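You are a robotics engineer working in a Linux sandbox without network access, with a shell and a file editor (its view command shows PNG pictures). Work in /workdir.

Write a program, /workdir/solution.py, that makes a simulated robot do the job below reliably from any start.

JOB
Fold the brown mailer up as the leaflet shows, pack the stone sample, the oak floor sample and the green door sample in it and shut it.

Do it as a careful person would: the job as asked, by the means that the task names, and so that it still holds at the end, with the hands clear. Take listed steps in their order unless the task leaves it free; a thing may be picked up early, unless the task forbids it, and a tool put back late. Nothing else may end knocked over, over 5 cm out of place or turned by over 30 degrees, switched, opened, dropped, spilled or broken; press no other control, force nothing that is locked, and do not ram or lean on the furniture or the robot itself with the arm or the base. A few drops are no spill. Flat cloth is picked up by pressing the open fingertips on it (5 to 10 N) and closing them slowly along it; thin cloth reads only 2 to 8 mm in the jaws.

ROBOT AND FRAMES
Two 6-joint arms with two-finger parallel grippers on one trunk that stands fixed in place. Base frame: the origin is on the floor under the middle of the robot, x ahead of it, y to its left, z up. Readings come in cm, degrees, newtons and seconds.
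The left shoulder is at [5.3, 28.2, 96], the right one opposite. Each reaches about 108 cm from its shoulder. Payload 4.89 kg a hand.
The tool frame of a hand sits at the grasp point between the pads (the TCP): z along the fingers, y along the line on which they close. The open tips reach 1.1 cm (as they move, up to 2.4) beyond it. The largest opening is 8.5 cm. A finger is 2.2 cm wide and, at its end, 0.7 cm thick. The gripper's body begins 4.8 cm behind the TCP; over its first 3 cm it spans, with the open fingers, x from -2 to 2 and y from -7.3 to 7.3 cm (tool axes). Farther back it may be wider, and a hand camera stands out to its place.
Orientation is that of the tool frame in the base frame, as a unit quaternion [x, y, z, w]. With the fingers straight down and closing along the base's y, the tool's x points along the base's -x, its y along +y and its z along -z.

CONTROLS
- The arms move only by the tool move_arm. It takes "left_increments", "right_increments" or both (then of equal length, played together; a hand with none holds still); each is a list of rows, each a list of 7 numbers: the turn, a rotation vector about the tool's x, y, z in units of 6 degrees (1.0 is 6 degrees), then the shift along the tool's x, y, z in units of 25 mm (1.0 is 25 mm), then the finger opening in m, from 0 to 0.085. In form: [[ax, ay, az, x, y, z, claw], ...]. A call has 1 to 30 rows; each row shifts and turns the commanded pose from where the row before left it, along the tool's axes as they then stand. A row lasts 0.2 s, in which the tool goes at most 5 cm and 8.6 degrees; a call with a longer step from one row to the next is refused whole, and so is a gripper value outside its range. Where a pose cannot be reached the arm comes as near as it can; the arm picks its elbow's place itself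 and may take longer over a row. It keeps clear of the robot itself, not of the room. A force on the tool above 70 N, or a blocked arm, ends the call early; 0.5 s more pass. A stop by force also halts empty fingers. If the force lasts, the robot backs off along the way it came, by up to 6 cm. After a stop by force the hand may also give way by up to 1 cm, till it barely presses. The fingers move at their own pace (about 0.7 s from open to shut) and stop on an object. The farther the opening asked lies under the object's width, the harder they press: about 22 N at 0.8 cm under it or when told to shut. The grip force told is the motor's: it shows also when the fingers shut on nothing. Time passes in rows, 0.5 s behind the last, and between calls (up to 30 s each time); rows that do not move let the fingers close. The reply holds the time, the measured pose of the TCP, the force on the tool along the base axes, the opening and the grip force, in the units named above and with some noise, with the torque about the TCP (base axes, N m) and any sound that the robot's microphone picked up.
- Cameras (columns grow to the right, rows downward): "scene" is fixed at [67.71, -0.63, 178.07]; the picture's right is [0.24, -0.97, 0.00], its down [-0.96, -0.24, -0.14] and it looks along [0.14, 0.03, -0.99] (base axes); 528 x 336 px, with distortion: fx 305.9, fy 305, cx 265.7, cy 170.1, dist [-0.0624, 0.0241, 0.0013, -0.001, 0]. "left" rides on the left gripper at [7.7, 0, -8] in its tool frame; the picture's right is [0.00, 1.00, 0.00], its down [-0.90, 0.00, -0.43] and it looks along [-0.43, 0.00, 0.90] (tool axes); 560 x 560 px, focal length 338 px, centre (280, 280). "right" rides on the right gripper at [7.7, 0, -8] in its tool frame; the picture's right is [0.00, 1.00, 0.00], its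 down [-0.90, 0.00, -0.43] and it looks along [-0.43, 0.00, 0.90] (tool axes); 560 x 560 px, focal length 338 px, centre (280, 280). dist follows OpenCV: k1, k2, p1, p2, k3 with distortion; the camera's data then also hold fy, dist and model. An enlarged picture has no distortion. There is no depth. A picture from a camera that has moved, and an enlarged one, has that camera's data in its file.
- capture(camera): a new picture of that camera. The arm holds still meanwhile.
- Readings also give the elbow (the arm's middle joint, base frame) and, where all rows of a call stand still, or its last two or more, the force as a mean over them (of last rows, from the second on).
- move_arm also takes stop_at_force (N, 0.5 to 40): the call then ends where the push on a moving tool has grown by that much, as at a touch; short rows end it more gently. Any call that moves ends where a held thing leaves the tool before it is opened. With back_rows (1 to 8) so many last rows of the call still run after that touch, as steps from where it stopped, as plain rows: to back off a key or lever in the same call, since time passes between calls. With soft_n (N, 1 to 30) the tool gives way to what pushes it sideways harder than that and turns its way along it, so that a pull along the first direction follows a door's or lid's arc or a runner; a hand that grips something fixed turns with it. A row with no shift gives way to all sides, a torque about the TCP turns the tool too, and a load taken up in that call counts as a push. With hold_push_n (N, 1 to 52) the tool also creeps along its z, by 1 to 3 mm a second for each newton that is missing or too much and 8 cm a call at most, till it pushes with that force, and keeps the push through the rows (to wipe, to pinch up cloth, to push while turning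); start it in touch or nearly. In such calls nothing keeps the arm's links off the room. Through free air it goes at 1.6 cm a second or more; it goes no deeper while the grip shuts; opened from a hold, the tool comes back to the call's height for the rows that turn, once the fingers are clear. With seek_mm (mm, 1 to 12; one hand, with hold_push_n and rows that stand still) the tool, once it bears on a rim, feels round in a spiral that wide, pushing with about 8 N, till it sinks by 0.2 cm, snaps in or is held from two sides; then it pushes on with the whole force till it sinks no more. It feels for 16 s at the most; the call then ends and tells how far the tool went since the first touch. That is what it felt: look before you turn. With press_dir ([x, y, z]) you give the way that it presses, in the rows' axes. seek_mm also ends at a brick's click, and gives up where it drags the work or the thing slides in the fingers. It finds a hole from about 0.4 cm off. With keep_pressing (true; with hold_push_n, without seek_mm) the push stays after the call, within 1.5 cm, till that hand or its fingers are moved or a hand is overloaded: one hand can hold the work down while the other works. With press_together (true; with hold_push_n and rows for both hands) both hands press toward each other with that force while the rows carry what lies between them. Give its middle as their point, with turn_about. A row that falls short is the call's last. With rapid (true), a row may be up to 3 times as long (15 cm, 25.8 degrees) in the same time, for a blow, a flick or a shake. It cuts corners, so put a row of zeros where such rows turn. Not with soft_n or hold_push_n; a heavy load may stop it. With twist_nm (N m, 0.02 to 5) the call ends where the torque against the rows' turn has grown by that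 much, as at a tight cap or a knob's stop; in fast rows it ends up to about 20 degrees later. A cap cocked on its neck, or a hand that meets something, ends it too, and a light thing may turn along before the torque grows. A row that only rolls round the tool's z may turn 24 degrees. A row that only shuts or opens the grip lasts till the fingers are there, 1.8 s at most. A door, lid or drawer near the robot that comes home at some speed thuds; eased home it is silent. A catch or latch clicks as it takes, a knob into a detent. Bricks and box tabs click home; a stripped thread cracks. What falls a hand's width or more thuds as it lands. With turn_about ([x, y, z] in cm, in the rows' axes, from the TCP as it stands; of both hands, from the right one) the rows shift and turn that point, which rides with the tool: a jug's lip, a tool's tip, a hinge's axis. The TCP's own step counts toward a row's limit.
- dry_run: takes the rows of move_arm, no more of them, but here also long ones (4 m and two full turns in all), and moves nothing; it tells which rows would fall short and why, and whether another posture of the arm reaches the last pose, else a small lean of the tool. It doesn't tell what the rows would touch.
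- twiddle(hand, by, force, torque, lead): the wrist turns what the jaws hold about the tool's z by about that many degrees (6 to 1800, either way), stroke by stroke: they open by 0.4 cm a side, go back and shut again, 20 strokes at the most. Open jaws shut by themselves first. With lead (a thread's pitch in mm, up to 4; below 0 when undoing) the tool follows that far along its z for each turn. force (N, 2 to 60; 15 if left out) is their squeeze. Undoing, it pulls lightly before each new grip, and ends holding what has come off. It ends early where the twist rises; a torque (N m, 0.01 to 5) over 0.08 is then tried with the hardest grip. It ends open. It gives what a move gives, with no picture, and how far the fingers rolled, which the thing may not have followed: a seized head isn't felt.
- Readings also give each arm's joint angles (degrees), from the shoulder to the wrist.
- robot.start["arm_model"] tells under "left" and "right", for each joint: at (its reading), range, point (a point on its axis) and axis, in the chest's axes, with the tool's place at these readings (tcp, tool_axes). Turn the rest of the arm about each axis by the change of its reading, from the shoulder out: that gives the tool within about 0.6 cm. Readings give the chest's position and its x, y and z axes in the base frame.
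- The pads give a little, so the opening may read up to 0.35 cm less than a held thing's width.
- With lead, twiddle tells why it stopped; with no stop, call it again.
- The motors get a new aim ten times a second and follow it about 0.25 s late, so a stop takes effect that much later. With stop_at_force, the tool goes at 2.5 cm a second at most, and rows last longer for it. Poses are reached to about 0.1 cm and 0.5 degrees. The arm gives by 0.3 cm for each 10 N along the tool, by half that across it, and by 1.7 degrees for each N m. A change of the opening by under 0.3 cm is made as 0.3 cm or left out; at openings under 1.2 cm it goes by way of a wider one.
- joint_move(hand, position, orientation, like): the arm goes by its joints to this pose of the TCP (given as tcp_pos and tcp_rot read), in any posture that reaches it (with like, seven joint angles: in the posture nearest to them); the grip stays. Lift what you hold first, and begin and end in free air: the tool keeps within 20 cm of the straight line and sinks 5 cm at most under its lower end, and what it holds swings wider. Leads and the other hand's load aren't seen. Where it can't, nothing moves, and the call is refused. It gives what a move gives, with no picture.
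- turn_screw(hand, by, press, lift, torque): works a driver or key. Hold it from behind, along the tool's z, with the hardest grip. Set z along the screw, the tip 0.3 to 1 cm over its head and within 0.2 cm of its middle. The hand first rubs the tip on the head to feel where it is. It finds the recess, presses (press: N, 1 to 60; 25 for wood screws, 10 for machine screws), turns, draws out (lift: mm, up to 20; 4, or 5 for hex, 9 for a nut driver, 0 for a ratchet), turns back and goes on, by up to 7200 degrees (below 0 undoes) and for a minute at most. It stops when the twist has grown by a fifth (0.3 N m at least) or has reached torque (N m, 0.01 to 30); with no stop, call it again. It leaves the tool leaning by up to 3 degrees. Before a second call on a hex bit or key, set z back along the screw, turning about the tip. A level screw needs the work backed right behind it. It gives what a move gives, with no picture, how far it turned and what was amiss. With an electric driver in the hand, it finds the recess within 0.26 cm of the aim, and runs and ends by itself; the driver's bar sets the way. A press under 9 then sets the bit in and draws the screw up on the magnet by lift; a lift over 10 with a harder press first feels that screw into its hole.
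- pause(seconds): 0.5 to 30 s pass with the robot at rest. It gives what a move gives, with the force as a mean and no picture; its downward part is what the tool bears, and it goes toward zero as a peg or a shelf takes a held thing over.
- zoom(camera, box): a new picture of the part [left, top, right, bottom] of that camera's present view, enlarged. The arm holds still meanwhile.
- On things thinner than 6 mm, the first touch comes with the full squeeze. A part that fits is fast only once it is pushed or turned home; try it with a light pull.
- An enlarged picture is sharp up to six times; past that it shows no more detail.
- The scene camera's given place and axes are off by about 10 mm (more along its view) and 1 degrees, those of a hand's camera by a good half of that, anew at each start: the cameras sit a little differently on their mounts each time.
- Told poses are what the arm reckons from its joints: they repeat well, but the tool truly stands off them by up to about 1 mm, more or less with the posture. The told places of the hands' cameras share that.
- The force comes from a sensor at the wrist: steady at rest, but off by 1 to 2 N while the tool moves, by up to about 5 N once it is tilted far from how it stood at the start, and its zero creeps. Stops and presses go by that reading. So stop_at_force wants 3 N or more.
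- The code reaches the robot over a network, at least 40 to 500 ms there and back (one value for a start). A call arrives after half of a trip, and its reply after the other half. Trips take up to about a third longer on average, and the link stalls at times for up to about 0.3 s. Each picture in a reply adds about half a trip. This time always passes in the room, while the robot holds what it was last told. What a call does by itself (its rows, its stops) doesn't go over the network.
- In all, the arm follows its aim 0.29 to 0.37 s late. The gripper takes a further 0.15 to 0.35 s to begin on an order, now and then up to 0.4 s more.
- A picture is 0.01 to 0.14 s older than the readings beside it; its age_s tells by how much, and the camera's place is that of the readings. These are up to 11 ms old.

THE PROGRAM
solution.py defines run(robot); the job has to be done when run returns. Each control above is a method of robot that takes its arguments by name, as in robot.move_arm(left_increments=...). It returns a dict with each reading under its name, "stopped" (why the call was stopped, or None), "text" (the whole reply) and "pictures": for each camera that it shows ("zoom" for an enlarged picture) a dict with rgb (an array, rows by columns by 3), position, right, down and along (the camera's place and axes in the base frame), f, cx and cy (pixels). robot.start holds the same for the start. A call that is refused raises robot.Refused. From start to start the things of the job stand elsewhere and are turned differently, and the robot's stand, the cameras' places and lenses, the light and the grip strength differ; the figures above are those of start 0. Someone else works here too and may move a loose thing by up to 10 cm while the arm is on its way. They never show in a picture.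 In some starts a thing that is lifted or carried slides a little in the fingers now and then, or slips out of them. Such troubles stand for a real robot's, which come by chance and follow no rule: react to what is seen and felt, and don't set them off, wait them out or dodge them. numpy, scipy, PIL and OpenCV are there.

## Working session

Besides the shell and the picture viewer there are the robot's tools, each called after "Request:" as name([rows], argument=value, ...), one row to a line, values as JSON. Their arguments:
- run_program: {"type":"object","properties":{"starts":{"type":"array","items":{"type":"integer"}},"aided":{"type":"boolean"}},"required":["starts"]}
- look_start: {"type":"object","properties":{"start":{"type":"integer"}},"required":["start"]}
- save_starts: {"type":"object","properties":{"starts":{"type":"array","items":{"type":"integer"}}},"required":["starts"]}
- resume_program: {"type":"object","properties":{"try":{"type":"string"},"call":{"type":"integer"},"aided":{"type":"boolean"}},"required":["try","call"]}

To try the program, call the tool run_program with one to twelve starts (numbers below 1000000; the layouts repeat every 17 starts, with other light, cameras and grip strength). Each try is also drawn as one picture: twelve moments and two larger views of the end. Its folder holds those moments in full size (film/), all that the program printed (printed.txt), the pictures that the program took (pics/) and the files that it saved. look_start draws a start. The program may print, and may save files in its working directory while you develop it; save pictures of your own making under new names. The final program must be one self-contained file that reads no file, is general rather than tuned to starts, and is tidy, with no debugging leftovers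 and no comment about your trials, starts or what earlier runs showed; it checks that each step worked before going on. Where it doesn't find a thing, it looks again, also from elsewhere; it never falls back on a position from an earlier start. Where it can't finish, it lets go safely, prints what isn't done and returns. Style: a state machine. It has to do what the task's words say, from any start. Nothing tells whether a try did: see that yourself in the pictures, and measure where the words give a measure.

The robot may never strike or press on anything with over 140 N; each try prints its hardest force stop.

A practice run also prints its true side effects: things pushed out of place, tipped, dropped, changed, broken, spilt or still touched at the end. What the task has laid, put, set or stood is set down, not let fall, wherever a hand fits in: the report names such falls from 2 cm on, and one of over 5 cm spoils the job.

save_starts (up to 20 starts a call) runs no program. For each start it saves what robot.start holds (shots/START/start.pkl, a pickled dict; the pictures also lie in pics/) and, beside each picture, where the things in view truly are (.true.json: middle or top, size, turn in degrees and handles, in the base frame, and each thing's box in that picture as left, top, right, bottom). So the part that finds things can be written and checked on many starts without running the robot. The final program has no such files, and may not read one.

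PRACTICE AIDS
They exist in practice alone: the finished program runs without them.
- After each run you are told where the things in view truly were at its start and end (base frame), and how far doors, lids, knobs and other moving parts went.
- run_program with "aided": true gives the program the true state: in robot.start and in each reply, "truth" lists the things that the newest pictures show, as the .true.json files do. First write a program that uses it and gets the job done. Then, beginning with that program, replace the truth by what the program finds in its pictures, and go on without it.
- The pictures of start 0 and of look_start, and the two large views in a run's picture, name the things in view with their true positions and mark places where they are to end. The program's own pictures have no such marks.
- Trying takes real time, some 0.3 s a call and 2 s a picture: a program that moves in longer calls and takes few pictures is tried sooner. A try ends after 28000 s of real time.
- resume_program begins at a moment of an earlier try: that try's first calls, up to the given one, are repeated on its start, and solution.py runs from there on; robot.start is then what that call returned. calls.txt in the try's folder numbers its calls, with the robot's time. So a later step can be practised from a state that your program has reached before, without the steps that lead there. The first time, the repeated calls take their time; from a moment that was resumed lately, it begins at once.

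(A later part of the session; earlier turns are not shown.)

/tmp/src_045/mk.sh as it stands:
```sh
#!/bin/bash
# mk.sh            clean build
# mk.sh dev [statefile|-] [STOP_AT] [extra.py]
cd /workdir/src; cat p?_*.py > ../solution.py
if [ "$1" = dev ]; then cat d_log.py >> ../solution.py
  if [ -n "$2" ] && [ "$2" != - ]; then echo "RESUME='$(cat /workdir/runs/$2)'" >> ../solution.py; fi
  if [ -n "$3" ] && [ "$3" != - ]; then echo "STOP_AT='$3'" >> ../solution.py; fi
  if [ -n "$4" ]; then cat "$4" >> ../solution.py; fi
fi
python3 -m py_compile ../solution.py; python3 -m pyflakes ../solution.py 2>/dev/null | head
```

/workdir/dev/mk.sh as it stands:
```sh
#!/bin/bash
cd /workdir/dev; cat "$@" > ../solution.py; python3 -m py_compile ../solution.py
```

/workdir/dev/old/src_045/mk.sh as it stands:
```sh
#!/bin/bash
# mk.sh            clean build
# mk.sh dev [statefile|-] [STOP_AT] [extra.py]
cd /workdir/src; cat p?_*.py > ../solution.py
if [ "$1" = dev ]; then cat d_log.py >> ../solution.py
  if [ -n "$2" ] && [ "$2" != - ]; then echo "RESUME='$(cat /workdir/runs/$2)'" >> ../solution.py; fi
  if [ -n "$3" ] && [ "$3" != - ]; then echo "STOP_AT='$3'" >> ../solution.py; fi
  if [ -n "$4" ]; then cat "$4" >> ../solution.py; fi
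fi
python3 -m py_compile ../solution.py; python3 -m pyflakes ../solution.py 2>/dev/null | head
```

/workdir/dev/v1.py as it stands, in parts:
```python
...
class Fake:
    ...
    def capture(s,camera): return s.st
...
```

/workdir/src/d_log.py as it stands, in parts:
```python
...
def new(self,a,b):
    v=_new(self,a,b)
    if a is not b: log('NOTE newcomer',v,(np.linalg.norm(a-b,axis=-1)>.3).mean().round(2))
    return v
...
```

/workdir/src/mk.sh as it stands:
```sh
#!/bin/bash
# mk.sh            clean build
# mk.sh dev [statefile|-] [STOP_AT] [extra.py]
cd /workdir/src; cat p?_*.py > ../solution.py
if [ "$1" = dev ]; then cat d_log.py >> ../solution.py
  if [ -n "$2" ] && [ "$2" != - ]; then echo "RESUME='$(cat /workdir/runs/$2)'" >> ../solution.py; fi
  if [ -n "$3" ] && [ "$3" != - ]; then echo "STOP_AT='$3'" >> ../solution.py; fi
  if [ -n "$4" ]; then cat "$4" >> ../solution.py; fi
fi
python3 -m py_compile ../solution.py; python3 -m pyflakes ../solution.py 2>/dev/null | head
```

View /workdir/dev/a111.png

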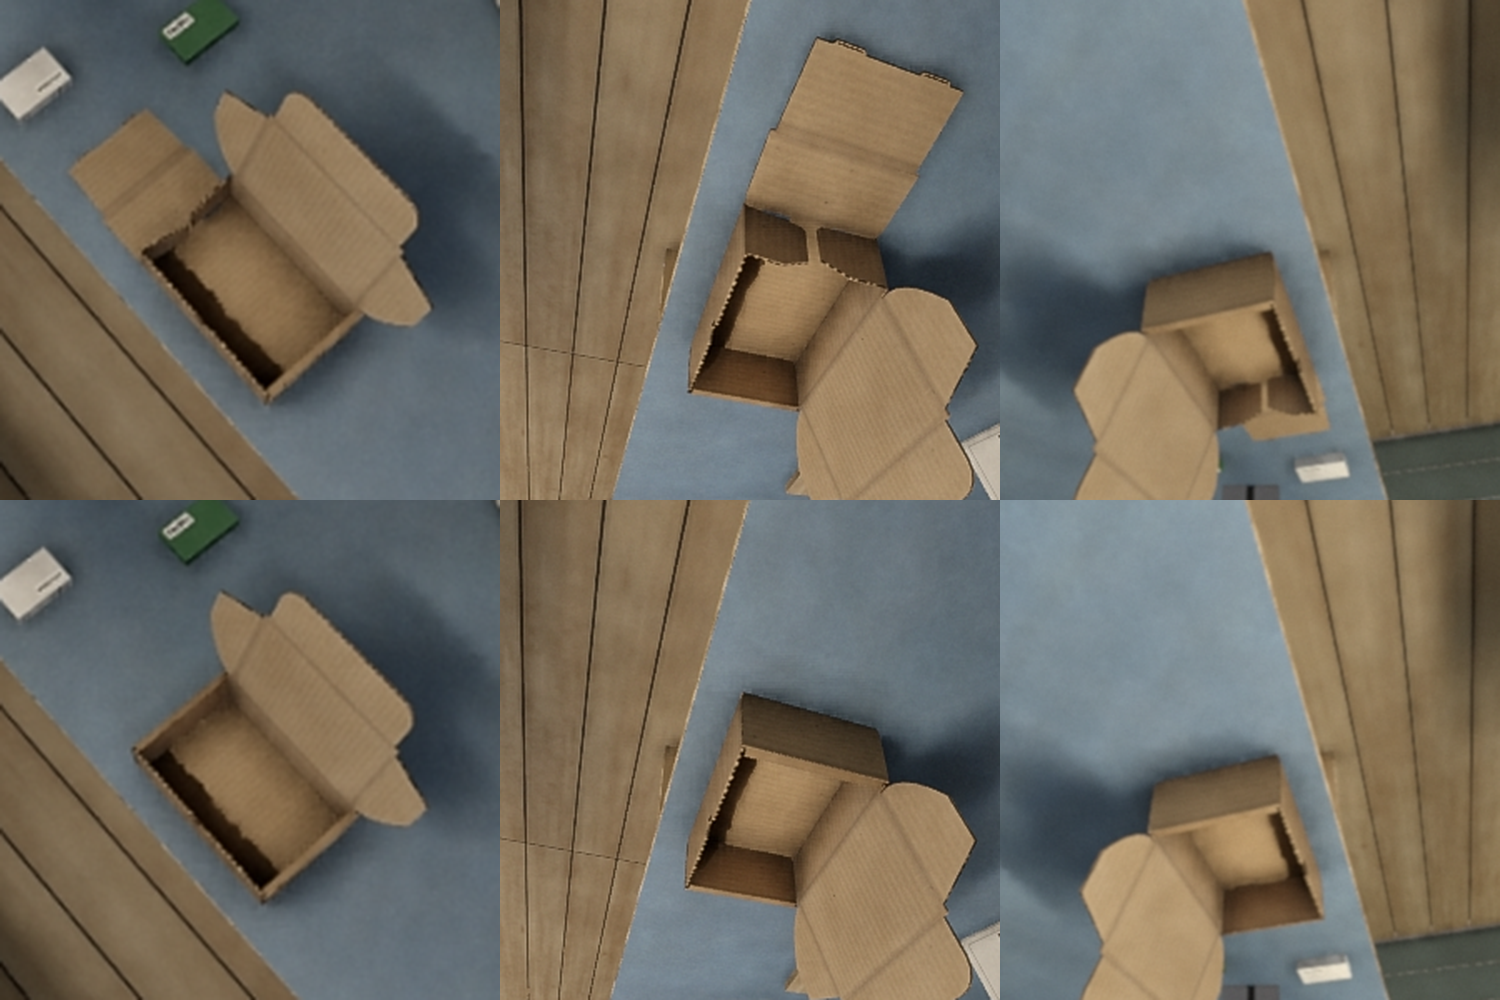

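Request:
run_program(starts=[111], aided=true)

```text
start 111: the program ran to its end; ended at 510 s after 266 calls; force stops 0; side effects: none; picture: runs/057_start111/film.png
truly, at the start (base frame, cm): brown mailer middle [81.7, 1.7, 74.1], turned 145.0 degrees; stone sample middle [65.1, 29.6, 74.9], turned 36.0 degrees; brown mailer inside top [81.5, 1.4, 74.3], turned 145.0 degrees; oak floor sample middle [85.9, -32.7, 74.8], turned 92.0 degrees; green door sample middle [83.4, 27.9, 74.8], turned -105.0 degrees; brown mailer tuck flap middle [66.3, -20.7, 74.1], turned to -0.0 degrees (shut 90.0, open 0.0); brown mailer right lid wing middle [62.1, -7.3, 74.1], turned to 0.0 degrees (shut 90.0, open 0.0); brown mailer lid middle [71.2, -13.5, 74.1], turned to -0.0 degrees (shut 90.0, open 0.0); brown mailer left lid wing middle [80.3, -19.8, 74.1], turned to 0.0 degrees (shut 90.0, open 0.0); brown mailer right inner wall middle [65.3, 13.0, 74.1], turned to 0.0 degrees (shut 90.0, open 0.0); brown mailer right back ear middle [66.4, 1.1, 74.1], turned to 0.0 degrees (shut 90.0, open 0.0); brown mailer right front ear middle [76.8, 16.2, 74.1], turned to -0.0 degrees (shut 90.0, open 0.0); brown mailer back wall middle [76.4, -6.0, 74.1], turned to -0.0 degrees (shut 90.0, open 0.0); brown mailer right wall top middle [68.1, 11.0, 74.1], turned to 0.0 degrees (shut 90.0, open 0.0); brown mailer right outer wall middle [71.0, 9.1, 74.1], turned to 0.0 degrees (shut 90.0, open 0.0); brown mailer left back ear middle [86.6, -12.8, 74.1], turned to 0.0 degrees (shut 90.0, open 0.0)
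truly, at the end (base frame, cm): brown mailer middle [66.7, 3.2, 74.1], turned -90.0 degrees; stone sample middle [65.0, 36.5, 74.9], turned 0.0 degrees; brown mailer inside top [67.1, 3.2, 74.3], turned -90.0 degrees; oak floor sample middle [85.9, -32.7, 74.8], turned 92.0 degrees; green door sample middle [83.6, 29.5, 74.8], turned 179.0 degrees; brown mailer left lid wing middle [74.7, 14.3, 86.2], turned to 0.1 degrees (shut 90.0, open 0.0); brown mailer left wall top middle [66.7, 12.7, 80.4], turned to 94.1 degrees (shut 90.0, open 0.0); brown mailer right lid wing middle [74.6, -7.8, 86.3], turned to 1.3 degrees (shut 90.0, open 0.0); brown mailer tuck flap middle [77.4, 3.2, 94.5], turned to -1.3 degrees (shut 90.0, open 0.0); brown mailer left outer wall middle [66.7, 13.1, 77.3], turned to 89.6 degrees (shut 90.0, open 0.0); brown mailer left inner wall middle [66.7, 12.4, 77.3], turned to 85.3 degrees (shut 90.0, open 0.0); brown mailer right wall top middle [66.7, -6.3, 80.4], turned to 93.6 degrees (shut 90.0, open 0.0); brown mailer lid middle [74.7, 3.2, 86.2], turned to -18.3 degrees (shut 90.0, open 0.0); brown mailer right outer wall middle [66.7, -6.6, 77.3], turned to 89.6 degrees (shut 90.0, open 0.0)
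truly, parts that move: brown mailer tuck flap turns from 90 (shut) to 0 (open) degrees: -0 at the start, -2.6 to -0 on the way, -1.3 at the end; brown mailer right lid wing turns from 90 (shut) to 0 (open) degrees: 0 at the start, 0 to 5.5 on the way, 1.3 at the end; brown mailer lid turns from 90 (shut) to 0 (open) degrees: -0 at the start, -39.8 to 7 on the way, -18.3 at the end; brown mailer left lid wing turns from 90 (shut) to 0 (open) degrees: 0 at the start, 0 to 0.1 on the way, 0.1 at the end; brown mailer right inner wall turns from 90 (shut) to 0 (open) degrees: 0 at the start, 0 to 104.3 on the way, 85.7 at the end; brown mailer right back ear turns from 90 (shut) to 0 (open) degrees: 0 at the start, -78.4 to 162.5 on the way, 89.6 at the end; brown mailer right front ear turns from 90 (shut) to 0 (open) degrees: -0 at the start, -0 to 171.1 on the way, 89.6 at the end; brown mailer back wall turns from 90 (shut) to 0 (open) degrees: -0 at the start, -0 to 161.1 on the way, 90.3 at the end
```

```bash
cd /workdir; cd runs/056_start111; awk 'NR>318{printf "%s:%s%s ", $1,$2,substr($4,1,1)} NR>318&&NR%20==0{print ""}' calls.txt; cd pics; python3 - <<'E'
from PIL import Image, ImageDraw
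fs=['346_scene.png','369_scene.png','392_scene.png','396_scene.png','434_scene.png','442_scene.png','347_left.png','370_left.png','393_left.png','397_right.png','435_left.png','443_left.png','348_right.png','371_right.png','394_right.png','384_right.png','436_right.png','444_right.png']
W=Image.new('RGB',(1920,960))
for i,f in enumerate(fs):
    im=Image.open(f)
    if im.size[0]==528: im=im.crop((220,130,360,270))
    else: im=im.crop((160,110,400,350))
    im=im.resize((320,320),Image.LANCZOS); ImageDraw.Draw(im).text((4,4),f,fill='yellow')
    W.paste(im,(i%6*320,i//6*320))
W.save('/workdir/dev/b111.png')
E
```

```text
319:608.4m 320:608.7c 
321:611.2m 322:611.5c 323:614.4m 324:615.8m 325:619.8m 326:620.1c 327:620.7c 328:623.2m 329:626.1m 330:628.6m 331:630.8m 332:632.4m 333:635.3m 334:638.3m 335:638.7c 336:639.2c 337:639.8c 338:640.6c 339:641.1d 340:645.0m 
341:645.3c 342:647.3m 343:647.7c 344:650.1m 345:650.5c 346:653.2m 347:654.7m 348:658.4m 349:658.8c 350:659.3c 351:661.8m 352:664.0m 353:666.4m 354:669.0m 355:670.7m 356:672.7m 357:675.7m 358:676.1c 359:676.6c 360:677.2c 
361:681.0m 362:681.3c 363:681.8c 364:685.8m 365:687.8m 366:692.4m 367:694.3p 368:699.5m 369:701.3m 370:703.2m 371:705.2m 372:707.2m 373:709.5p 374:714.1m 375:715.9p 376:721.2m 377:723.0m 378:724.8m 379:727.5m 380:729.4m 
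381:731.7p 382:734.5m 383:738.1m 384:741.6m 385:744.5m 386:748.1m 387:749.7m 388:752.5m 389:755.1m 390:756.7m 391:758.6m 392:760.6m 393:762.6m 394:764.9m 395:766.8m 396:769.4m 397:772.4m 398:772.8c 399:773.4c 400:773.9c 
401:778.8m 402:781.2m 403:783.2m 404:784.8m 405:787.7m 406:788.1c 407:788.6c 408:789.1c 
```

View /workdir/dev/b111.png

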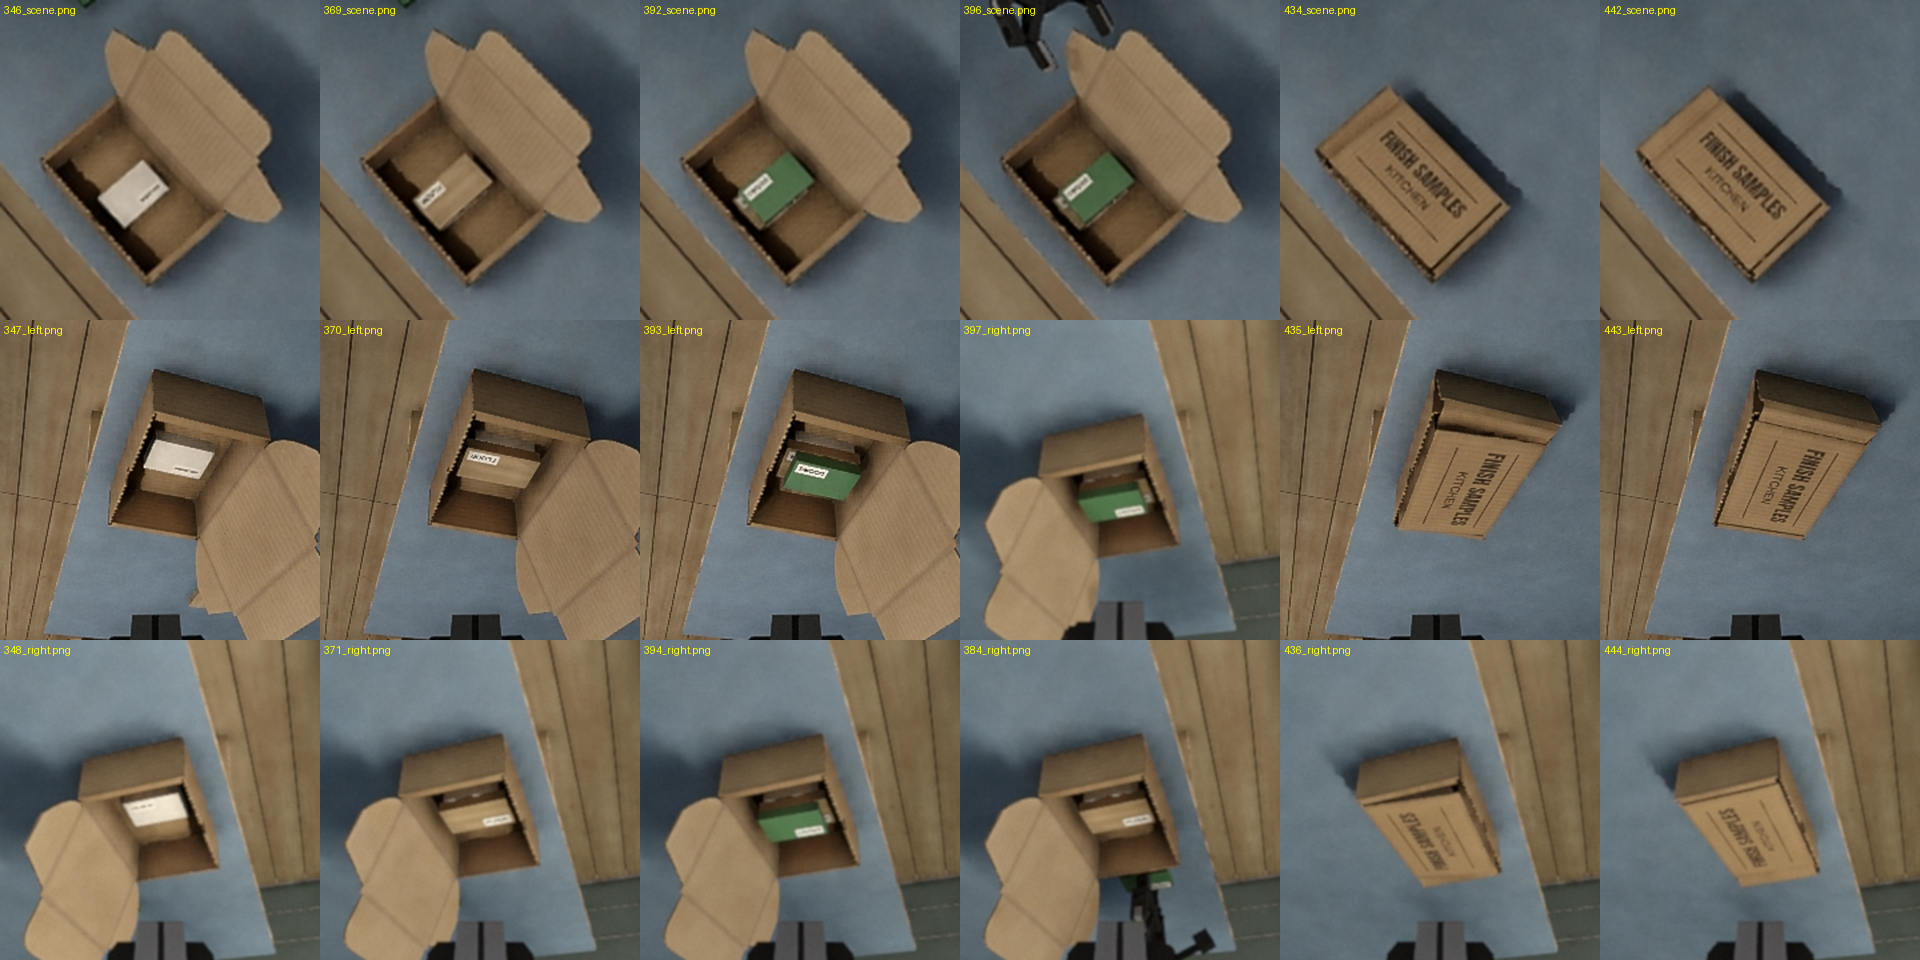

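```bash
cd /workdir; ls runs/057_start111 | tr '\n' ' '; grep -n "STATE" runs/057_start111/log.txt | tail -4; dev/lg 057_start111 200 270 | cut -c1-190
cat > solution.py <<'E'
def run(robot):
    print(robot.start.get('heard'), robot.start['left_gripper_width'], robot.start['left_tcp_pos'], robot.start['left_wrist_force'])
    for c in ('scene','left'):
        r=robot.capture(camera=c)
        print([(t['name'][13:],round(t['now'],1)) for t in r['truth'] if 'now' in t and 'wall' in t['name']])
E
```

```text
calls.txt film film.png log.txt pics printed.txt shots.pkl solution.py state_0.txt state_105.txt state_136.txt state_14.txt state_149.txt state_175.txt state_200.txt state_236.txt state_266.txt state_33.txt state_53.txt state_58.txt 146:STATE ears #175
169:STATE side_wall #200
202:STATE side_wall #236
229:STATE pack #266
#204 388s take_fron:1228 l[-6 -10.4 6.5]F[0 1 0]w4.97    
#205 391s take_fron:1229 l[-6 -7.9 2.8]F[0 1 0]w4.97    
#206 393s take_fron:1230 l[-6 -7.7 2.5]F[0 1 0]w0.29 box[-0.1 0.2]0 frwa=56  
#207 395s take_fron:1232 l[-6 -6.2 3]F[1 1 1]w0.29 box[-0.2 0]0 frwa=89  
LOOK side_wall 1 [66.8 3] -90.3 err [-0.1 -0.2] -0.3 n 416
#210 400s right_bac:1314 r[9.4 2.7 7.7]F[1 0 1]w3.48    
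#211 402s right_bac:1315 r[9.4 2.9 3.8]F[1 0 0]w3.48    
#212 404s right_bac:1316 r[9.4 2.9 3.7]F[2 0 0]w0.29  Rbaea=90  
#213 409s right_bac:1320 r[9.4 2.3 8.3]F[1 0 0]w3.48  bawa=91  
#214 412s roll_flat:1331 l[-6.7 -6.1 3.7]F[1 0 0]w0.29 r[26.6 -0.1 3]F[0 -1 1]w0.0  Louwa=11  
#215 413s roll_flat:1333 r[20.7 0.1 3.6]F[1 -1 0]w0.0  Rouwa=4  
#216 416s roll_flat:1334 l[-6 -6.2 3]F[0 1 2]w0.29 r[16.1 -0.1 9.4]F[2 -1 0]w0.0  Louwa=1 Rinwa=7 Rouwa=57 Rwato=8  
#217 418s roll_flat:1336 r[13.2 0 11.2]F[2 0 1]w4.99  Rouwa=86  
#218 422s roll_flat:1337 r[8.4 0 7.2]F[1 0 2]w5.04  Rinwa=13 Rouwa=90 Rwato=67  
#219 424s pinch_wal:1353 r[8.2 0 3.2]F[0 0 4]w5.04  Rinwa=32 Rwato=99  
#220 425s pinch_wal:1354 r[8.5 0 1.5]F[0 -1 2]w3.56  Rfrea=93 Rinwa=54  
#221 427s pinch_wal:1357 r[8.9 -0.1 1.4]F[-6 -1 1]w2.47 box[0.1 0]0 Rfrea=90 Rinwa=63  
#222 429s pinch_wal:1359 r[9.4 0 1.6]F[4 1 1]w1.35  Rinwa=104 Rwato=70 STOP:the held thing left the tool; the commanded pose is now the measured o 
#223 430s pinch_wal:1357 r[9 -0.1 1.5]F[1 0 0]w2.37  Rinwa=100 Rwato=79  
#224 433s pinch_wal:1359 r[9.7 0.1 1.8]F[5 1 -5]w0.96    click, click
#225 435s pinch_wal:1363 r[9.5 0 9.3]F[1 0 0]w4.03    
#226 437s press_tab:1367 r[9.5 0 9.2]F[1 0 0]w0.0    
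#227 438s press_tab:1368 r[9.4 0.1 7.3]F[1 0 0]w0.0    
#228 440s press_tab:1370 r[9.4 0 6.2]F[1 -6 26]w0.0  Rinwa=86 Rwato=94  
#229 442s press_tab:1373 r[9.5 0 11]F[1 -1 1]w0.0    
#230 444s press_tab:1374 r[20 -3.9 18]F[1 -1 0]w0.0    
#231 447s rest:970 r[33.8 -12 36.1]F[1 -1 1]w0.0    
#232 450s leave_fro:1240 l[-6 -6.1 15.1]F[0 0 0]w3.48 box[-0.2 0]0   
#233 453s rest:970 l[-27.9 -12.2 35.9]F[0 0 -2]w0.0    
LOOK side_wall 2 [66.8 3] -90.4 err [-0.1 -0.2] -0.4 n 711
SHOWS still_shows 0.00
STATE side_wall #236
LOOK side_wall 2 [66.8 3] -90.4 err [-0.1 -0.2] -0.4 n 720
#240 460s take_fron:1228 r[6.1 -6.3 7.7]F[2 0 0]w4.97 box[-0.2 0.1]0   
#241 463s take_fron:1229 r[6 -6.2 3.3]F[1 0 0]w4.97    
#242 465s take_fron:1230 r[6 -6.2 3]F[1 0 1]w0.29 box[-0.2 -0.1]0   
#243 466s take_fron:1232 r[6 -6.1 3]F[1 0 1]w0.29    
LOOK side_wall 1 [66.6 3] -90.4 err [-0.2 -0.1] -0.4 n 422
#246 471s roll_flat:1331 l[-26.6 -0.1 3]F[0 0 -2]w0.0 r[6.7 -6.1 3.7]F[1 0 0]w0.29 box[0 0]0   
#247 472s roll_flat:1333 l[-20.7 0 3.8]F[-4 1 -1]w0.0  Linwa=3 Louwa=4 Lwato=3  
#248 475s roll_flat:1334 l[-16.2 -0.1 9.4]F[-1 1 -2]w0.0 r[5.9 -6.1 3]F[1 0 1]w0.29 box[-0.2 0]-1 Linwa=7 Louwa=59 Lwato=8  
#249 477s roll_flat:1336 l[-13.2 0 11.1]F[-1 0 0]w4.99  Louwa=89 Lwato=6  
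#250 481s roll_flat:1337 l[-8.4 0 7.2]F[0 1 3]w4.99  Linwa=13 Lwato=69  
#251 483s pinch_wal:1353 l[-8.3 0 3.2]F[0 1 3]w5.04  Linwa=29 Louwa=90 Lwato=99  
#252 485s pinch_wal:1354 l[-8.6 0 1.5]F[-1 1 4]w3.35 box[-0.2 0]0 Lfrea=94 Linwa=53  
#253 486s pinch_wal:1357 l[-9 0 1.4]F[2 -1 0]w2.55  Lbaea=90 Lfrea=91 Linwa=63  
#254 488s pinch_wal:1359 l[-9.7 0 1.7]F[-2 1 -2]w0.91 box[-0.2 0]-1 Linwa=109 Lwato=71  
#255 491s pinch_wal:1363 l[-9.4 0 9.4]F[0 0 0]w4.03  Linwa=100 Lwato=79  
#256 492s press_tab:1367 l[-9.4 0 9.3]F[0 0 0]w0.0    
#257 494s press_tab:1368 l[-9.5 0 7.3]F[0 1 0]w0.0    
#258 496s press_tab:1370 l[-9.4 0 6.2]F[1 -5 25]w0.0  Linwa=86 Lwato=95  click, click
#259 498s press_tab:1373 l[-9.4 0 11.1]F[0 0 0]w0.0    
#260 500s press_tab:1374 l[-20 -3.9 18]F[0 1 0]w0.0    
#261 503s rest:970 l[-27.8 -12.1 36.1]F[0 0 -1]w0.0    
#262 506s leave_fro:1240 r[6 -6.2 15.1]F[1 -1 0]w3.48 box[-0.2 -0.1]0   
#263 508s rest:970 r[34.1 -11.7 36]F[0 0 0]w0.0    
LOOK side_wall 2 [66.6 3] -90.2 err [-0.1 -0.2] -0.2 n 734
SHOWS still_shows 0.00
STATE pack #266
END pack bawa=90 frwa=90 Lbaea=90 Lfrea=90 Linwa=85 Louwa=90 Lwato=94 li=-18 Rbaea=90 Rfrea=90 Rinwa=86 Rouwa=90 Rwato=94
```

Request:
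resume_program(try="056_start111", call=285, aided=true)

```text
start 111: the program ran to its end; ended at 557 s after 2 calls; force stops 0; side effects: none; picture: runs/058_start111/film.png
truly, at the start (base frame, cm): brown mailer middle [81.7, 1.7, 74.1], turned 145.0 degrees; stone sample middle [65.1, 29.6, 74.9], turned 36.0 degrees; brown mailer inside top [81.5, 1.4, 74.3], turned 145.0 degrees; oak floor sample middle [85.9, -32.7, 74.8], turned 92.0 degrees; green door sample middle [83.4, 27.9, 74.8], turned -105.0 degrees; brown mailer tuck flap middle [66.3, -20.7, 74.1], turned to -0.0 degrees (shut 90.0, open 0.0); brown mailer right lid wing middle [62.1, -7.3, 74.1], turned to 0.0 degrees (shut 90.0, open 0.0); brown mailer lid middle [71.2, -13.5, 74.1], turned to -0.0 degrees (shut 90.0, open 0.0); brown mailer left lid wing middle [80.3, -19.8, 74.1], turned to 0.0 degrees (shut 90.0, open 0.0); brown mailer right inner wall middle [65.3, 13.0, 74.1], turned to 0.0 degrees (shut 90.0, open 0.0); brown mailer right back ear middle [66.4, 1.1, 74.1], turned to 0.0 degrees (shut 90.0, open 0.0); brown mailer right front ear middle [76.8, 16.2, 74.1], turned to -0.0 degrees (shut 90.0, open 0.0); brown mailer back wall middle [76.4, -6.0, 74.1], turned to -0.0 degrees (shut 90.0, open 0.0); brown mailer right wall top middle [68.1, 11.0, 74.1], turned to 0.0 degrees (shut 90.0, open 0.0); brown mailer right outer wall middle [71.0, 9.1, 74.1], turned to 0.0 degrees (shut 90.0, open 0.0); brown mailer left back ear middle [86.6, -12.8, 74.1], turned to 0.0 degrees (shut 90.0, open 0.0)
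truly, at the end (base frame, cm): brown mailer middle [66.7, 3.4, 74.1], turned -90.0 degrees; stone sample middle [64.9, 36.4, 74.9], turned 0.0 degrees; brown mailer inside top [67.1, 3.4, 74.3], turned -90.0 degrees; oak floor sample middle [85.9, -32.7, 74.8], turned 92.0 degrees; green door sample middle [83.5, 29.5, 74.8], turned 179.0 degrees; brown mailer left lid wing middle [75.0, 14.4, 86.2], turned to 0.2 degrees (shut 90.0, open 0.0); brown mailer left wall top middle [66.8, 13.0, 80.6], turned to 69.6 degrees (shut 90.0, open 0.0); brown mailer tuck flap middle [77.8, 3.4, 94.4], turned to -1.3 degrees (shut 90.0, open 0.0); brown mailer right lid wing middle [74.8, -7.7, 86.2], turned to 1.3 degrees (shut 90.0, open 0.0); brown mailer left outer wall middle [66.8, 13.3, 77.3], turned to 89.8 degrees (shut 90.0, open 0.0); brown mailer left inner wall middle [66.8, 12.5, 77.6], turned to 108.7 degrees (shut 90.0, open 0.0); brown mailer right wall top middle [66.7, -6.1, 80.4], turned to 91.3 degrees (shut 90.0, open 0.0); brown mailer lid middle [74.9, 3.4, 86.1], turned to -18.5 degrees (shut 90.0, open 0.0)
truly, parts that move: brown mailer tuck flap turns from 90 (shut) to 0 (open) degrees: -0 at the start, -2.3 to 0.1 on the way, -1.3 at the end; brown mailer right lid wing turns from 90 (shut) to 0 (open) degrees: 0 at the start, 0 to 7.9 on the way, 1.3 at the end; brown mailer lid turns from 90 (shut) to 0 (open) degrees: -0 at the start, -40.1 to 5.6 on the way, -18.5 at the end; brown mailer left lid wing turns from 90 (shut) to 0 (open) degrees: 0 at the start, 0 to 0.2 on the way, 0.2 at the end; brown mailer right inner wall turns from 90 (shut) to 0 (open) degrees: 0 at the start, 0 to 109.5 on the way, 88 at the end; brown mailer right back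 ear turns from 90 (shut) to 0 (open) degrees: 0 at the start, -78.1 to 161.6 on the way, 89.5 at the end; brown mailer right front ear turns from 90 (shut) to 0 (open) degrees: -0 at the start, -0 to 172 on the way, 89.5 at the end; brown mailer back wall turns from 90 (shut) to 0 (open) degrees: -0 at the start, -0 to 161 on the way, 89.5 at the end
None 0.0 [54.53, 31.96, 112.35] [1.0, 0.3, -1.3]
[('left wall top', 69.6), ('left outer wall', 89.8), ('left inner wall', 108.7), ('right wall top', 91.3)]
[('left wall top', 69.6), ('left outer wall', 89.8), ('left inner wall', 108.7), ('right wall top', 91.3)]
```

```bash
cd /workdir; src/mk.sh dev 057_start111/state_236.txt pack; for d in runs/048_* runs/049_* runs/045_*; do echo $d; grep -E "press_tab|pinch_wal" $d/log.txt | grep -E "click|F\[[-0-9]+ [-0-9]+ (2|3|4)[0-9]\]" | cut -d' ' -f3- | cut -c1-110; done | head -120
```

```text
runs/048_start34
press_tab:1289 r[9.4 0 6.5]F[0 -6 25]w0.0  Rinwa=88 Rwato=91  click, click
press_tab:1289 l[-9.4 0 6.5]F[0 -9 26]w0.0  Linwa=88 Lwato=93  click, click
runs/048_start39
press_tab:1289 r[9.4 0 6.2]F[0 -6 26]w0.0  Rinwa=89 Rwato=91  click, click
press_tab:1289 l[-9.3 0 6.2]F[0 -9 26]w0.0  Linwa=86 Lwato=94  click, click
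runs/048_start40
press_tab:1287 r[9.5 0 7.3]F[-1 0 -1]w0.0    click, click
press_tab:1289 r[9.4 0 6.3]F[-1 -5 25]w0.0  Rinwa=86 Rwato=94  
press_tab:1289 l[-9.3 0 6.4]F[-1 -7 26]w0.0  Linwa=88 Lwato=92  click, click
runs/048_start43
press_tab:1289 r[9.4 0 6.2]F[0 -5 26]w0.0  Rinwa=87 Rwato=94  click, click
press_tab:1289 l[-9.4 0 6.2]F[0 -7 26]w0.0  Linwa=91 Lwato=88  click, click
runs/048_start44
press_tab:1289 r[9.4 -0.1 6.5]F[2 -8 26]w0.0  Rinwa=90 Rwato=89  click, click
press_tab:1289 l[-9.4 0 6.3]F[0 -7 26]w0.0  Linwa=86 Lwato=94  click, click
runs/048_start45
runs/048_start46
press_tab:1289 r[9.3 0 6.6]F[-1 -5 25]w0.0  Rinwa=88 Rwato=92  click, click
press_tab:1289 l[-9.4 0 6.5]F[0 -6 25]w0.0  Linwa=86 Lwato=95  click, click
runs/048_start47
press_tab:1289 r[9.4 0 6.5]F[0 -4 26]w0.0  Rinwa=90 Rwato=89  click, click
press_tab:1289 l[-9.4 -0.1 6.5]F[-1 -9 27]w0.0  Linwa=86 Lwato=94  click, click
runs/048_start48
press_tab:1289 r[9.3 -0.1 6.5]F[1 -7 25]w0.0  Rinwa=86 Rwato=94  click, click
press_tab:1289 l[-9.4 0 6.5]F[0 -8 26]w0.0  Linwa=89 Lwato=90  click, click
runs/048_start49
press_tab:1289 r[9.4 -0.1 6.4]F[0 -7 25]w0.0  Rinwa=88 Rwato=92  click, click
press_tab:1289 l[-9.4 0 6.4]F[0 -7 26]w0.0  Linwa=88 Lwato=91  click, click
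runs/048_start50
runs/048_start62
runs/049_start35
press_tab:1333 r[9.4 -0.1 6.4]F[0 -7 26]w0.0  Rinwa=88 Rwato=92  click, click
press_tab:1333 l[-9.3 0 6.3]F[1 -6 25]w0.0  Linwa=87 Lwato=94  click, click
runs/049_start36
press_tab:1333 r[9.4 0 6.5]F[1 -7 26]w0.0  Rinwa=88 Rwato=92  click, click
press_tab:1333 l[-9.4 0 6.4]F[0 -5 27]w0.0  Linwa=86 Lwato=94  click, click
runs/049_start37
press_tab:1333 r[9.3 0 6.3]F[0 -5 26]w0.0  Rinwa=86 Rwato=94  click, click
press_tab:1333 l[-9.4 -0.1 6.4]F[0 -7 26]w0.0  Linwa=87 Lwato=93  click, click
runs/049_start38
press_tab:1331 r[9.5 0 7.3]F[-1 0 0]w0.0    click, click
press_tab:1333 r[9.4 0 6.5]F[0 -7 26]w0.0  Rinwa=89 Rwato=90  
press_tab:1333 l[-9.4 0 6.5]F[1 -6 25]w0.0  Linwa=86 Lwato=95  click, click
runs/049_start41
press_tab:1333 r[9.3 0 6.3]F[0 -5 26]w0.0  Rinwa=86 Rwato=94  click, click
press_tab:1333 l[-9.4 0.1 6.4]F[0 -6 26]w0.0  Linwa=90 Lwato=89  click, click
runs/049_start42
press_tab:1331 r[9.4 0 7.3]F[0 0 0]w0.0    click, click
press_tab:1333 r[9.3 0 6.4]F[-1 -8 26]w0.0  Rinwa=86 Rwato=94  
press_tab:1333 l[-9.3 0 6.4]F[0 -6 25]w0.0 box[0.2 0]-0 Linwa=89 Lwato=91  click, click
runs/049_start45
press_tab:1330 r[9.2 -0.1 9.1]F[0 0 0]w0.0    click, click
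press_tab:1333 r[9.5 0 6.3]F[1 -6 26]w0.0  Rinwa=86 Rwato=94  
press_tab:1333 l[-9.4 0 6.4]F[0 -8 25]w0.0  Linwa=88 Lwato=91  click, click
runs/049_start46
press_tab:1333 r[9.4 0 6.6]F[1 -8 27]w0.0  Rinwa=88 Rwato=91  click, click
press_tab:1333 l[-9.4 0 6.5]F[1 -6 26]w0.0  Linwa=86 Lwato=95  click, click
runs/049_start50
press_tab:1330 r[9.4 0.1 9.3]F[0 0 0]w0.0    click, click
press_tab:1333 r[9.3 -0.1 6.4]F[0 -5 27]w0.0 box[-0.1 0.1]1 Rinwa=88 Rwato=92  
press_tab:1333 l[-9.4 0 6.4]F[0 -7 27]w0.0  Linwa=86 Lwato=94  click, click
runs/049_start62
press_tab:1333 r[9.4 0 6.2]F[0 -6 26]w0.0  Rinwa=86 Rwato=94  click, click
press_tab:1333 l[-9.4 0 6.3]F[-1 -6 25]w0.0  Linwa=86 Lwato=94  click, click
runs/045_start0
runs/045_start1
runs/045_start11
runs/045_start2
runs/045_start3
runs/045_start4
runs/045_start7
runs/045_start8
```

Request:
resume_program(try="056_start111", call=255, aided=true)

```text
start 111: the program ran to its end; ended at 547 s after 28 calls; force stops 0; side effects: none; picture: runs/059_start111/film.png
truly, at the start (base frame, cm): brown mailer middle [81.7, 1.7, 74.1], turned 145.0 degrees; stone sample middle [65.1, 29.6, 74.9], turned 36.0 degrees; brown mailer inside top [81.5, 1.4, 74.3], turned 145.0 degrees; oak floor sample middle [85.9, -32.7, 74.8], turned 92.0 degrees; green door sample middle [83.4, 27.9, 74.8], turned -105.0 degrees; brown mailer tuck flap middle [66.3, -20.7, 74.1], turned to -0.0 degrees (shut 90.0, open 0.0); brown mailer right lid wing middle [62.1, -7.3, 74.1], turned to 0.0 degrees (shut 90.0, open 0.0); brown mailer lid middle [71.2, -13.5, 74.1], turned to -0.0 degrees (shut 90.0, open 0.0); brown mailer left lid wing middle [80.3, -19.8, 74.1], turned to 0.0 degrees (shut 90.0, open 0.0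); brown mailer right inner wall middle [65.3, 13.0, 74.1], turned to 0.0 degrees (shut 90.0, open 0.0); brown mailer right back ear middle [66.4, 1.1, 74.1], turned to 0.0 degrees (shut 90.0, open 0.0); brown mailer right front ear middle [76.8, 16.2, 74.1], turned to -0.0 degrees (shut 90.0, open 0.0); brown mailer back wall middle [76.4, -6.0, 74.1], turned to -0.0 degrees (shut 90.0, open 0.0); brown mailer right wall top middle [68.1, 11.0, 74.1], turned to 0.0 degrees (shut 90.0, open 0.0); brown mailer right outer wall middle [71.0, 9.1, 74.1], turned to 0.0 degrees (shut 90.0, open 0.0); brown mailer left back ear middle [86.6, -12.8, 74.1], turned to 0.0 degrees (shut 90.0, open 0.0)
truly, at the end (base frame, cm): brown mailer middle [66.7, 3.3, 74.1], turned -90.0 degrees; stone sample middle [64.9, 36.4, 74.9], turned 0.0 degrees; brown mailer inside top [67.1, 3.3, 74.3], turned -90.0 degrees; oak floor sample middle [85.9, -32.7, 74.8], turned 92.0 degrees; green door sample middle [83.5, 29.5, 74.8], turned 179.0 degrees; brown mailer left lid wing middle [74.9, 14.3, 86.2], turned to 0.2 degrees (shut 90.0, open 0.0); brown mailer left wall top middle [66.7, 12.8, 80.4], turned to 93.3 degrees (shut 90.0, open 0.0); brown mailer right lid wing middle [74.8, -7.8, 86.2], turned to 1.3 degrees (shut 90.0, open 0.0); brown mailer tuck flap middle [77.7, 3.2, 94.4], turned to -1.3 degrees (shut 90.0, open 0.0); brown mailer left outer wall middle [66.7, 13.2, 77.3], turned to 89.6 degrees (shut 90.0, open 0.0); brown mailer left inner wall middle [66.7, 12.4, 77.3], turned to 86.0 degrees (shut 90.0, open 0.0); brown mailer right wall top middle [66.6, -6.2, 80.4], turned to 91.3 degrees (shut 90.0, open 0.0); brown mailer lid middle [74.8, 3.3, 86.1], turned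 to -18.5 degrees (shut 90.0, open 0.0); brown mailer right outer wall middle [66.6, -6.5, 77.3], turned to 89.6 degrees (shut 90.0, open 0.0)
truly, parts that move: brown mailer tuck flap turns from 90 (shut) to 0 (open) degrees: -0 at the start, -2.3 to 0.1 on the way, -1.3 at the end; brown mailer right lid wing turns from 90 (shut) to 0 (open) degrees: 0 at the start, 0 to 7.9 on the way, 1.3 at the end; brown mailer lid turns from 90 (shut) to 0 (open) degrees: -0 at the start, -40.1 to 5.6 on the way, -18.5 at the end; brown mailer left lid wing turns from 90 (shut) to 0 (open) degrees: 0 at the start, 0 to 0.2 on the way, 0.2 at the end; brown mailer right inner wall turns from 90 (shut) to 0 (open) degrees: 0 at the start, 0 to 109.5 on the way, 88 at the end; brown mailer right back ear turns from 90 (shut) to 0 (open) degrees: 0 at the start, -78.1 to 161.6 on the way, 89.5 at the end; brown mailer right front ear turns from 90 (shut) to 0 (open) degrees: -0 at the start, -0 to 172 on the way, 89.5 at the end; brown mailer back wall turns from 90 (shut) to 0 (open) degrees: -0 at the start, -0 to 161 on the way, 89.5 at the end
```

```bash
cd /workdir; cut -c1-170 runs/059_start111/log.txt; cat > solution.py <<'E'
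import numpy as np
def run(robot):
    s=robot.start
    print(s.get('heard'), s.get('stopped'), s['left_gripper_width'], s['left_tcp_pos'], s['left_wrist_force'], s['left_finger_force'])
    r=robot.capture(camera='scene')
    r2=robot.capture(camera='right')
    print([(t['name'][13:],round(t['now'],1)) for t in r['truth']+r2['truth'] if 'now' in t and 'left' in t['name']])
    print([(t['centre'],t['yaw']) for t in r['truth']+r2['truth'] if t['name']=='brown mailer'])
E
```

```text
STATE side_wall #236
LOOK side_wall 2 [66.7 3] -90.5 err [-0.2 -0.3] -0.5 n 621 Lfrea=97/89 Louwa=43/51 Linwa=50/24
#240 498s take_fron:1228 r[6.2 -6.2 7.6]F[1 1 1]w4.99 box[-0.3 0.2]0 bawa=89 frwa=90 Lbaea=90 Lfrea=89 Linwa=24 Louwa=51 Lwato=56 li=-18 Rbaea=90 Rfrea=90 Rinwa=88 Rouwa=
#241 501s take_fron:1229 r[5.9 -6.1 3.3]F[0 0 0]w4.99    
#242 503s take_fron:1230 r[5.9 -6.1 3]F[1 0 1]w0.31 box[-0.3 0]-1   
#243 504s take_fron:1232 r[5.9 -6.1 3]F[0 0 1]w0.29 box[-0.4 0]0   
LOOK side_wall 1 [66.6 3] -90.5 err [-0.1 -0.4] -0.5 n 367 Lfrea=97/89 Louwa=43/51 Linwa=50/24
#246 509s raise_spr:1342 l[-17.6 0 7.1]F[-1 0 -3]w4.99    
#247 512s raise_spr:1343 l[-13.2 0 4.7]F[-1 1 -2]w4.99  Louwa=53 Lwato=66  
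#248 516s raise_spr:1344 l[-7.7 0.1 6.1]F[-3 1 -2]w5.04 box[-0.2 0]-1 Louwa=90 Lwato=60  
#249 518s pinch_wal:1353 l[-8.2 0 3.1]F[1 0 1]w4.99 box[-0.3 0]0 Linwa=37 Louwa=88 Lwato=94  
#250 520s pinch_wal:1354 l[-8.5 0 1.5]F[0 0 3]w3.56  Linwa=51 Louwa=90 Lwato=99  
#251 523s pinch_wal:1357 l[-9.1 0 1.4]F[1 1 0]w2.52  Linwa=65 Lwato=97  
#252 526s pinch_wal:1359 l[-9.7 0 1.7]F[-5 2 -3]w0.91  Linwa=108 Lwato=72  
#253 528s pinch_wal:1363 l[-9.5 0 9.4]F[0 0 0]w4.03  Linwa=99 Lwato=80  
#254 529s press_tab:1367 l[-9.5 0 9.2]F[0 0 0]w0.0    click, click
#255 531s press_tab:1368 l[-9.5 0 7.3]F[0 1 0]w0.0    
#256 533s press_tab:1370 l[-9.4 0 6.2]F[0 -7 25]w0.0  Linwa=86 Lwato=94  
#257 535s press_tab:1373 l[-9.5 0 11.1]F[0 1 0]w0.0    
#258 536s press_tab:1374 l[-20 -4 18]F[1 1 0]w0.0    
#259 540s rest:970 l[-27.8 -12 36]F[0 0 -2]w0.0    
#260 543s leave_fro:1240 r[6 -6.2 15.1]F[1 0 1]w3.48    
#261 545s rest:970 r[34 -11.6 36]F[0 -1 1]w0.0    
LOOK side_wall 2 [66.5 3.1] -90.4 err [-0.2 -0.2] -0.4 n 735
SHOWS still_shows 0.00
STATE pack #264
END pack bawa=90 frwa=90 Lbaea=90 Lfrea=90 Linwa=86 Louwa=90 Lwato=93 li=-18 Rbaea=90 Rfrea=90 Rinwa=88 Rouwa=90 Rwato=91
```

Request:
resume_program(try="056_start111", call=280, aided=true)

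```text
start 111: the program ran to its end; ended at 545 s after 2 calls; force stops 0; side effects: mailer front is still touched; mailer left roll is still touched; picture: runs/060_start111/film.png
truly, at the start (base frame, cm): brown mailer middle [81.7, 1.7, 74.1], turned 145.0 degrees; stone sample middle [65.1, 29.6, 74.9], turned 36.0 degrees; brown mailer inside top [81.5, 1.4, 74.3], turned 145.0 degrees; oak floor sample middle [85.9, -32.7, 74.8], turned 92.0 degrees; green door sample middle [83.4, 27.9, 74.8], turned -105.0 degrees; brown mailer tuck flap middle [66.3, -20.7, 74.1], turned to -0.0 degrees (shut 90.0, open 0.0); brown mailer right lid wing middle [62.1, -7.3, 74.1], turned to 0.0 degrees (shut 90.0, open 0.0); brown mailer lid middle [71.2, -13.5, 74.1], turned to -0.0 degrees (shut 90.0, open 0.0); brown mailer left lid wing middle [80.3, -19.8, 74.1], turned to 0.0 degrees (shut 90.0, open 0.0); brown mailer right inner wall middle [65.3, 13.0, 74.1], turned to 0.0 degrees (shut 90.0, open 0.0); brown mailer right back ear middle [66.4, 1.1, 74.1], turned to 0.0 degrees (shut 90.0, open 0.0); brown mailer right front ear middle [76.8, 16.2, 74.1], turned to -0.0 degrees (shut 90.0, open 0.0); brown mailer back wall middle [76.4, -6.0, 74.1], turned to -0.0 degrees (shut 90.0, open 0.0); brown mailer right wall top middle [68.1, 11.0, 74.1], turned to 0.0 degrees (shut 90.0, open 0.0); brown mailer right outer wall middle [71.0, 9.1, 74.1], turned to 0.0 degrees (shut 90.0, open 0.0); brown mailer left back ear middle [86.6, -12.8, 74.1], turned to 0.0 degrees (shut 90.0, open 0.0)
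truly, at the end (base frame, cm): brown mailer middle [66.7, 3.4, 74.2], turned -91.0 degrees; stone sample middle [64.9, 36.4, 74.9], turned 0.0 degrees; brown mailer inside top [67.1, 3.4, 74.3], turned -91.0 degrees; oak floor sample middle [85.9, -32.7, 74.8], turned 92.0 degrees; green door sample middle [83.5, 29.5, 74.8], turned 179.0 degrees; brown mailer left wall top middle [66.8, 12.9, 80.6], turned to 70.2 degrees (shut 90.0, open 0.0); brown mailer right front ear middle [63.2, -6.1, 77.2], turned to 89.5 degrees (shut 90.0, open 0.0); brown mailer left inner wall middle [66.8, 12.5, 77.6], turned to 108.2 degrees (shut 90.0, open 0.0); brown mailer left outer wall middle [66.8, 13.2, 77.3], turned to 89.9 degrees (shut 90.0, open 0.0); brown mailer front wall middle [60.6, 3.5, 77.3], turned to 89.9 degrees (shut 90.0, open 0.0); brown mailer left front ear middle [63.4, 12.9, 77.2], turned to 89.7 degrees (shut 90.0, open 0.0); brown mailer left back ear middle [70.2, 12.9, 77.2], turned to 89.7 degrees (shut 90.0, open 0.0); brown mailer right wall top middle [66.6, -6.1, 80.4], turned to 91.3 degrees (shut 90.0, open 0.0); brown mailer right inner wall middle [66.6, -5.7, 77.3], turned to 88.0 degrees (shut 90.0, open 0.0); brown mailer right outer wall middle [66.6, -6.5, 77.3], turned to 89.6 degrees (shut 90.0, open 0.0); brown mailer left lid wing middle [75.0, 14.4, 86.2], turned to 0.2 degrees (shut 90.0, open 0.0)
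truly, parts that move: brown mailer tuck flap turns from 90 (shut) to 0 (open) degrees: -0 at the start, -1.3 to -0 on the way, -1.3 at the end; brown mailer right lid wing turns from 90 (shut) to 0 (open) degrees: 0 at the start, 0 to 1.3 on the way, 1.3 at the end; brown mailer lid turns from 90 (shut) to 0 (open) degrees: -0 at the start, -18.5 to -0 on the way, -18.5 at the end; brown mailer left lid wing turns from 90 (shut) to 0 (open) degrees: 0 at the start, 0 to 0.2 on the way, 0.2 at the end; brown mailer right inner wall turns from 90 (shut) to 0 (open) degrees: 0 at the start, 0 to 88 on the way, 88 at the end; brown mailer right back ear turns from 90 (shut) to 0 (open) degrees: 0 at the start, 0 to 0 on the way, 0 at the end; brown mailer right front ear turns from 90 (shut) to 0 (open) degrees: -0 at the start, -0 to 89.5 on the way, 89.5 at the end; brown mailer back wall turns from 90 (shut) to 0 (open) degrees: -0 at the start, -0 to 89.5 on the way, 89.5 at the end
None None 0.0 [66.78, 12.53, 83.11] [-12.3, 3.0, 44.1] 22.8
[('left wall top', 70.2), ('left inner wall', 108.3), ('left outer wall', 89.9), ('left front ear', 89.7), ('left back ear', 89.7), ('left lid wing', 0.2), ('left wall top', 70.2), ('left inner wall', 108.2), ('left outer wall', 89.9), ('left front ear', 89.7), ('left back ear', 89.7), ('left lid wing', 0.2)]
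[([66.7, 3.4, 74.2], -91.0), ([66.7, 3.4, 74.2], -91.0)]
```

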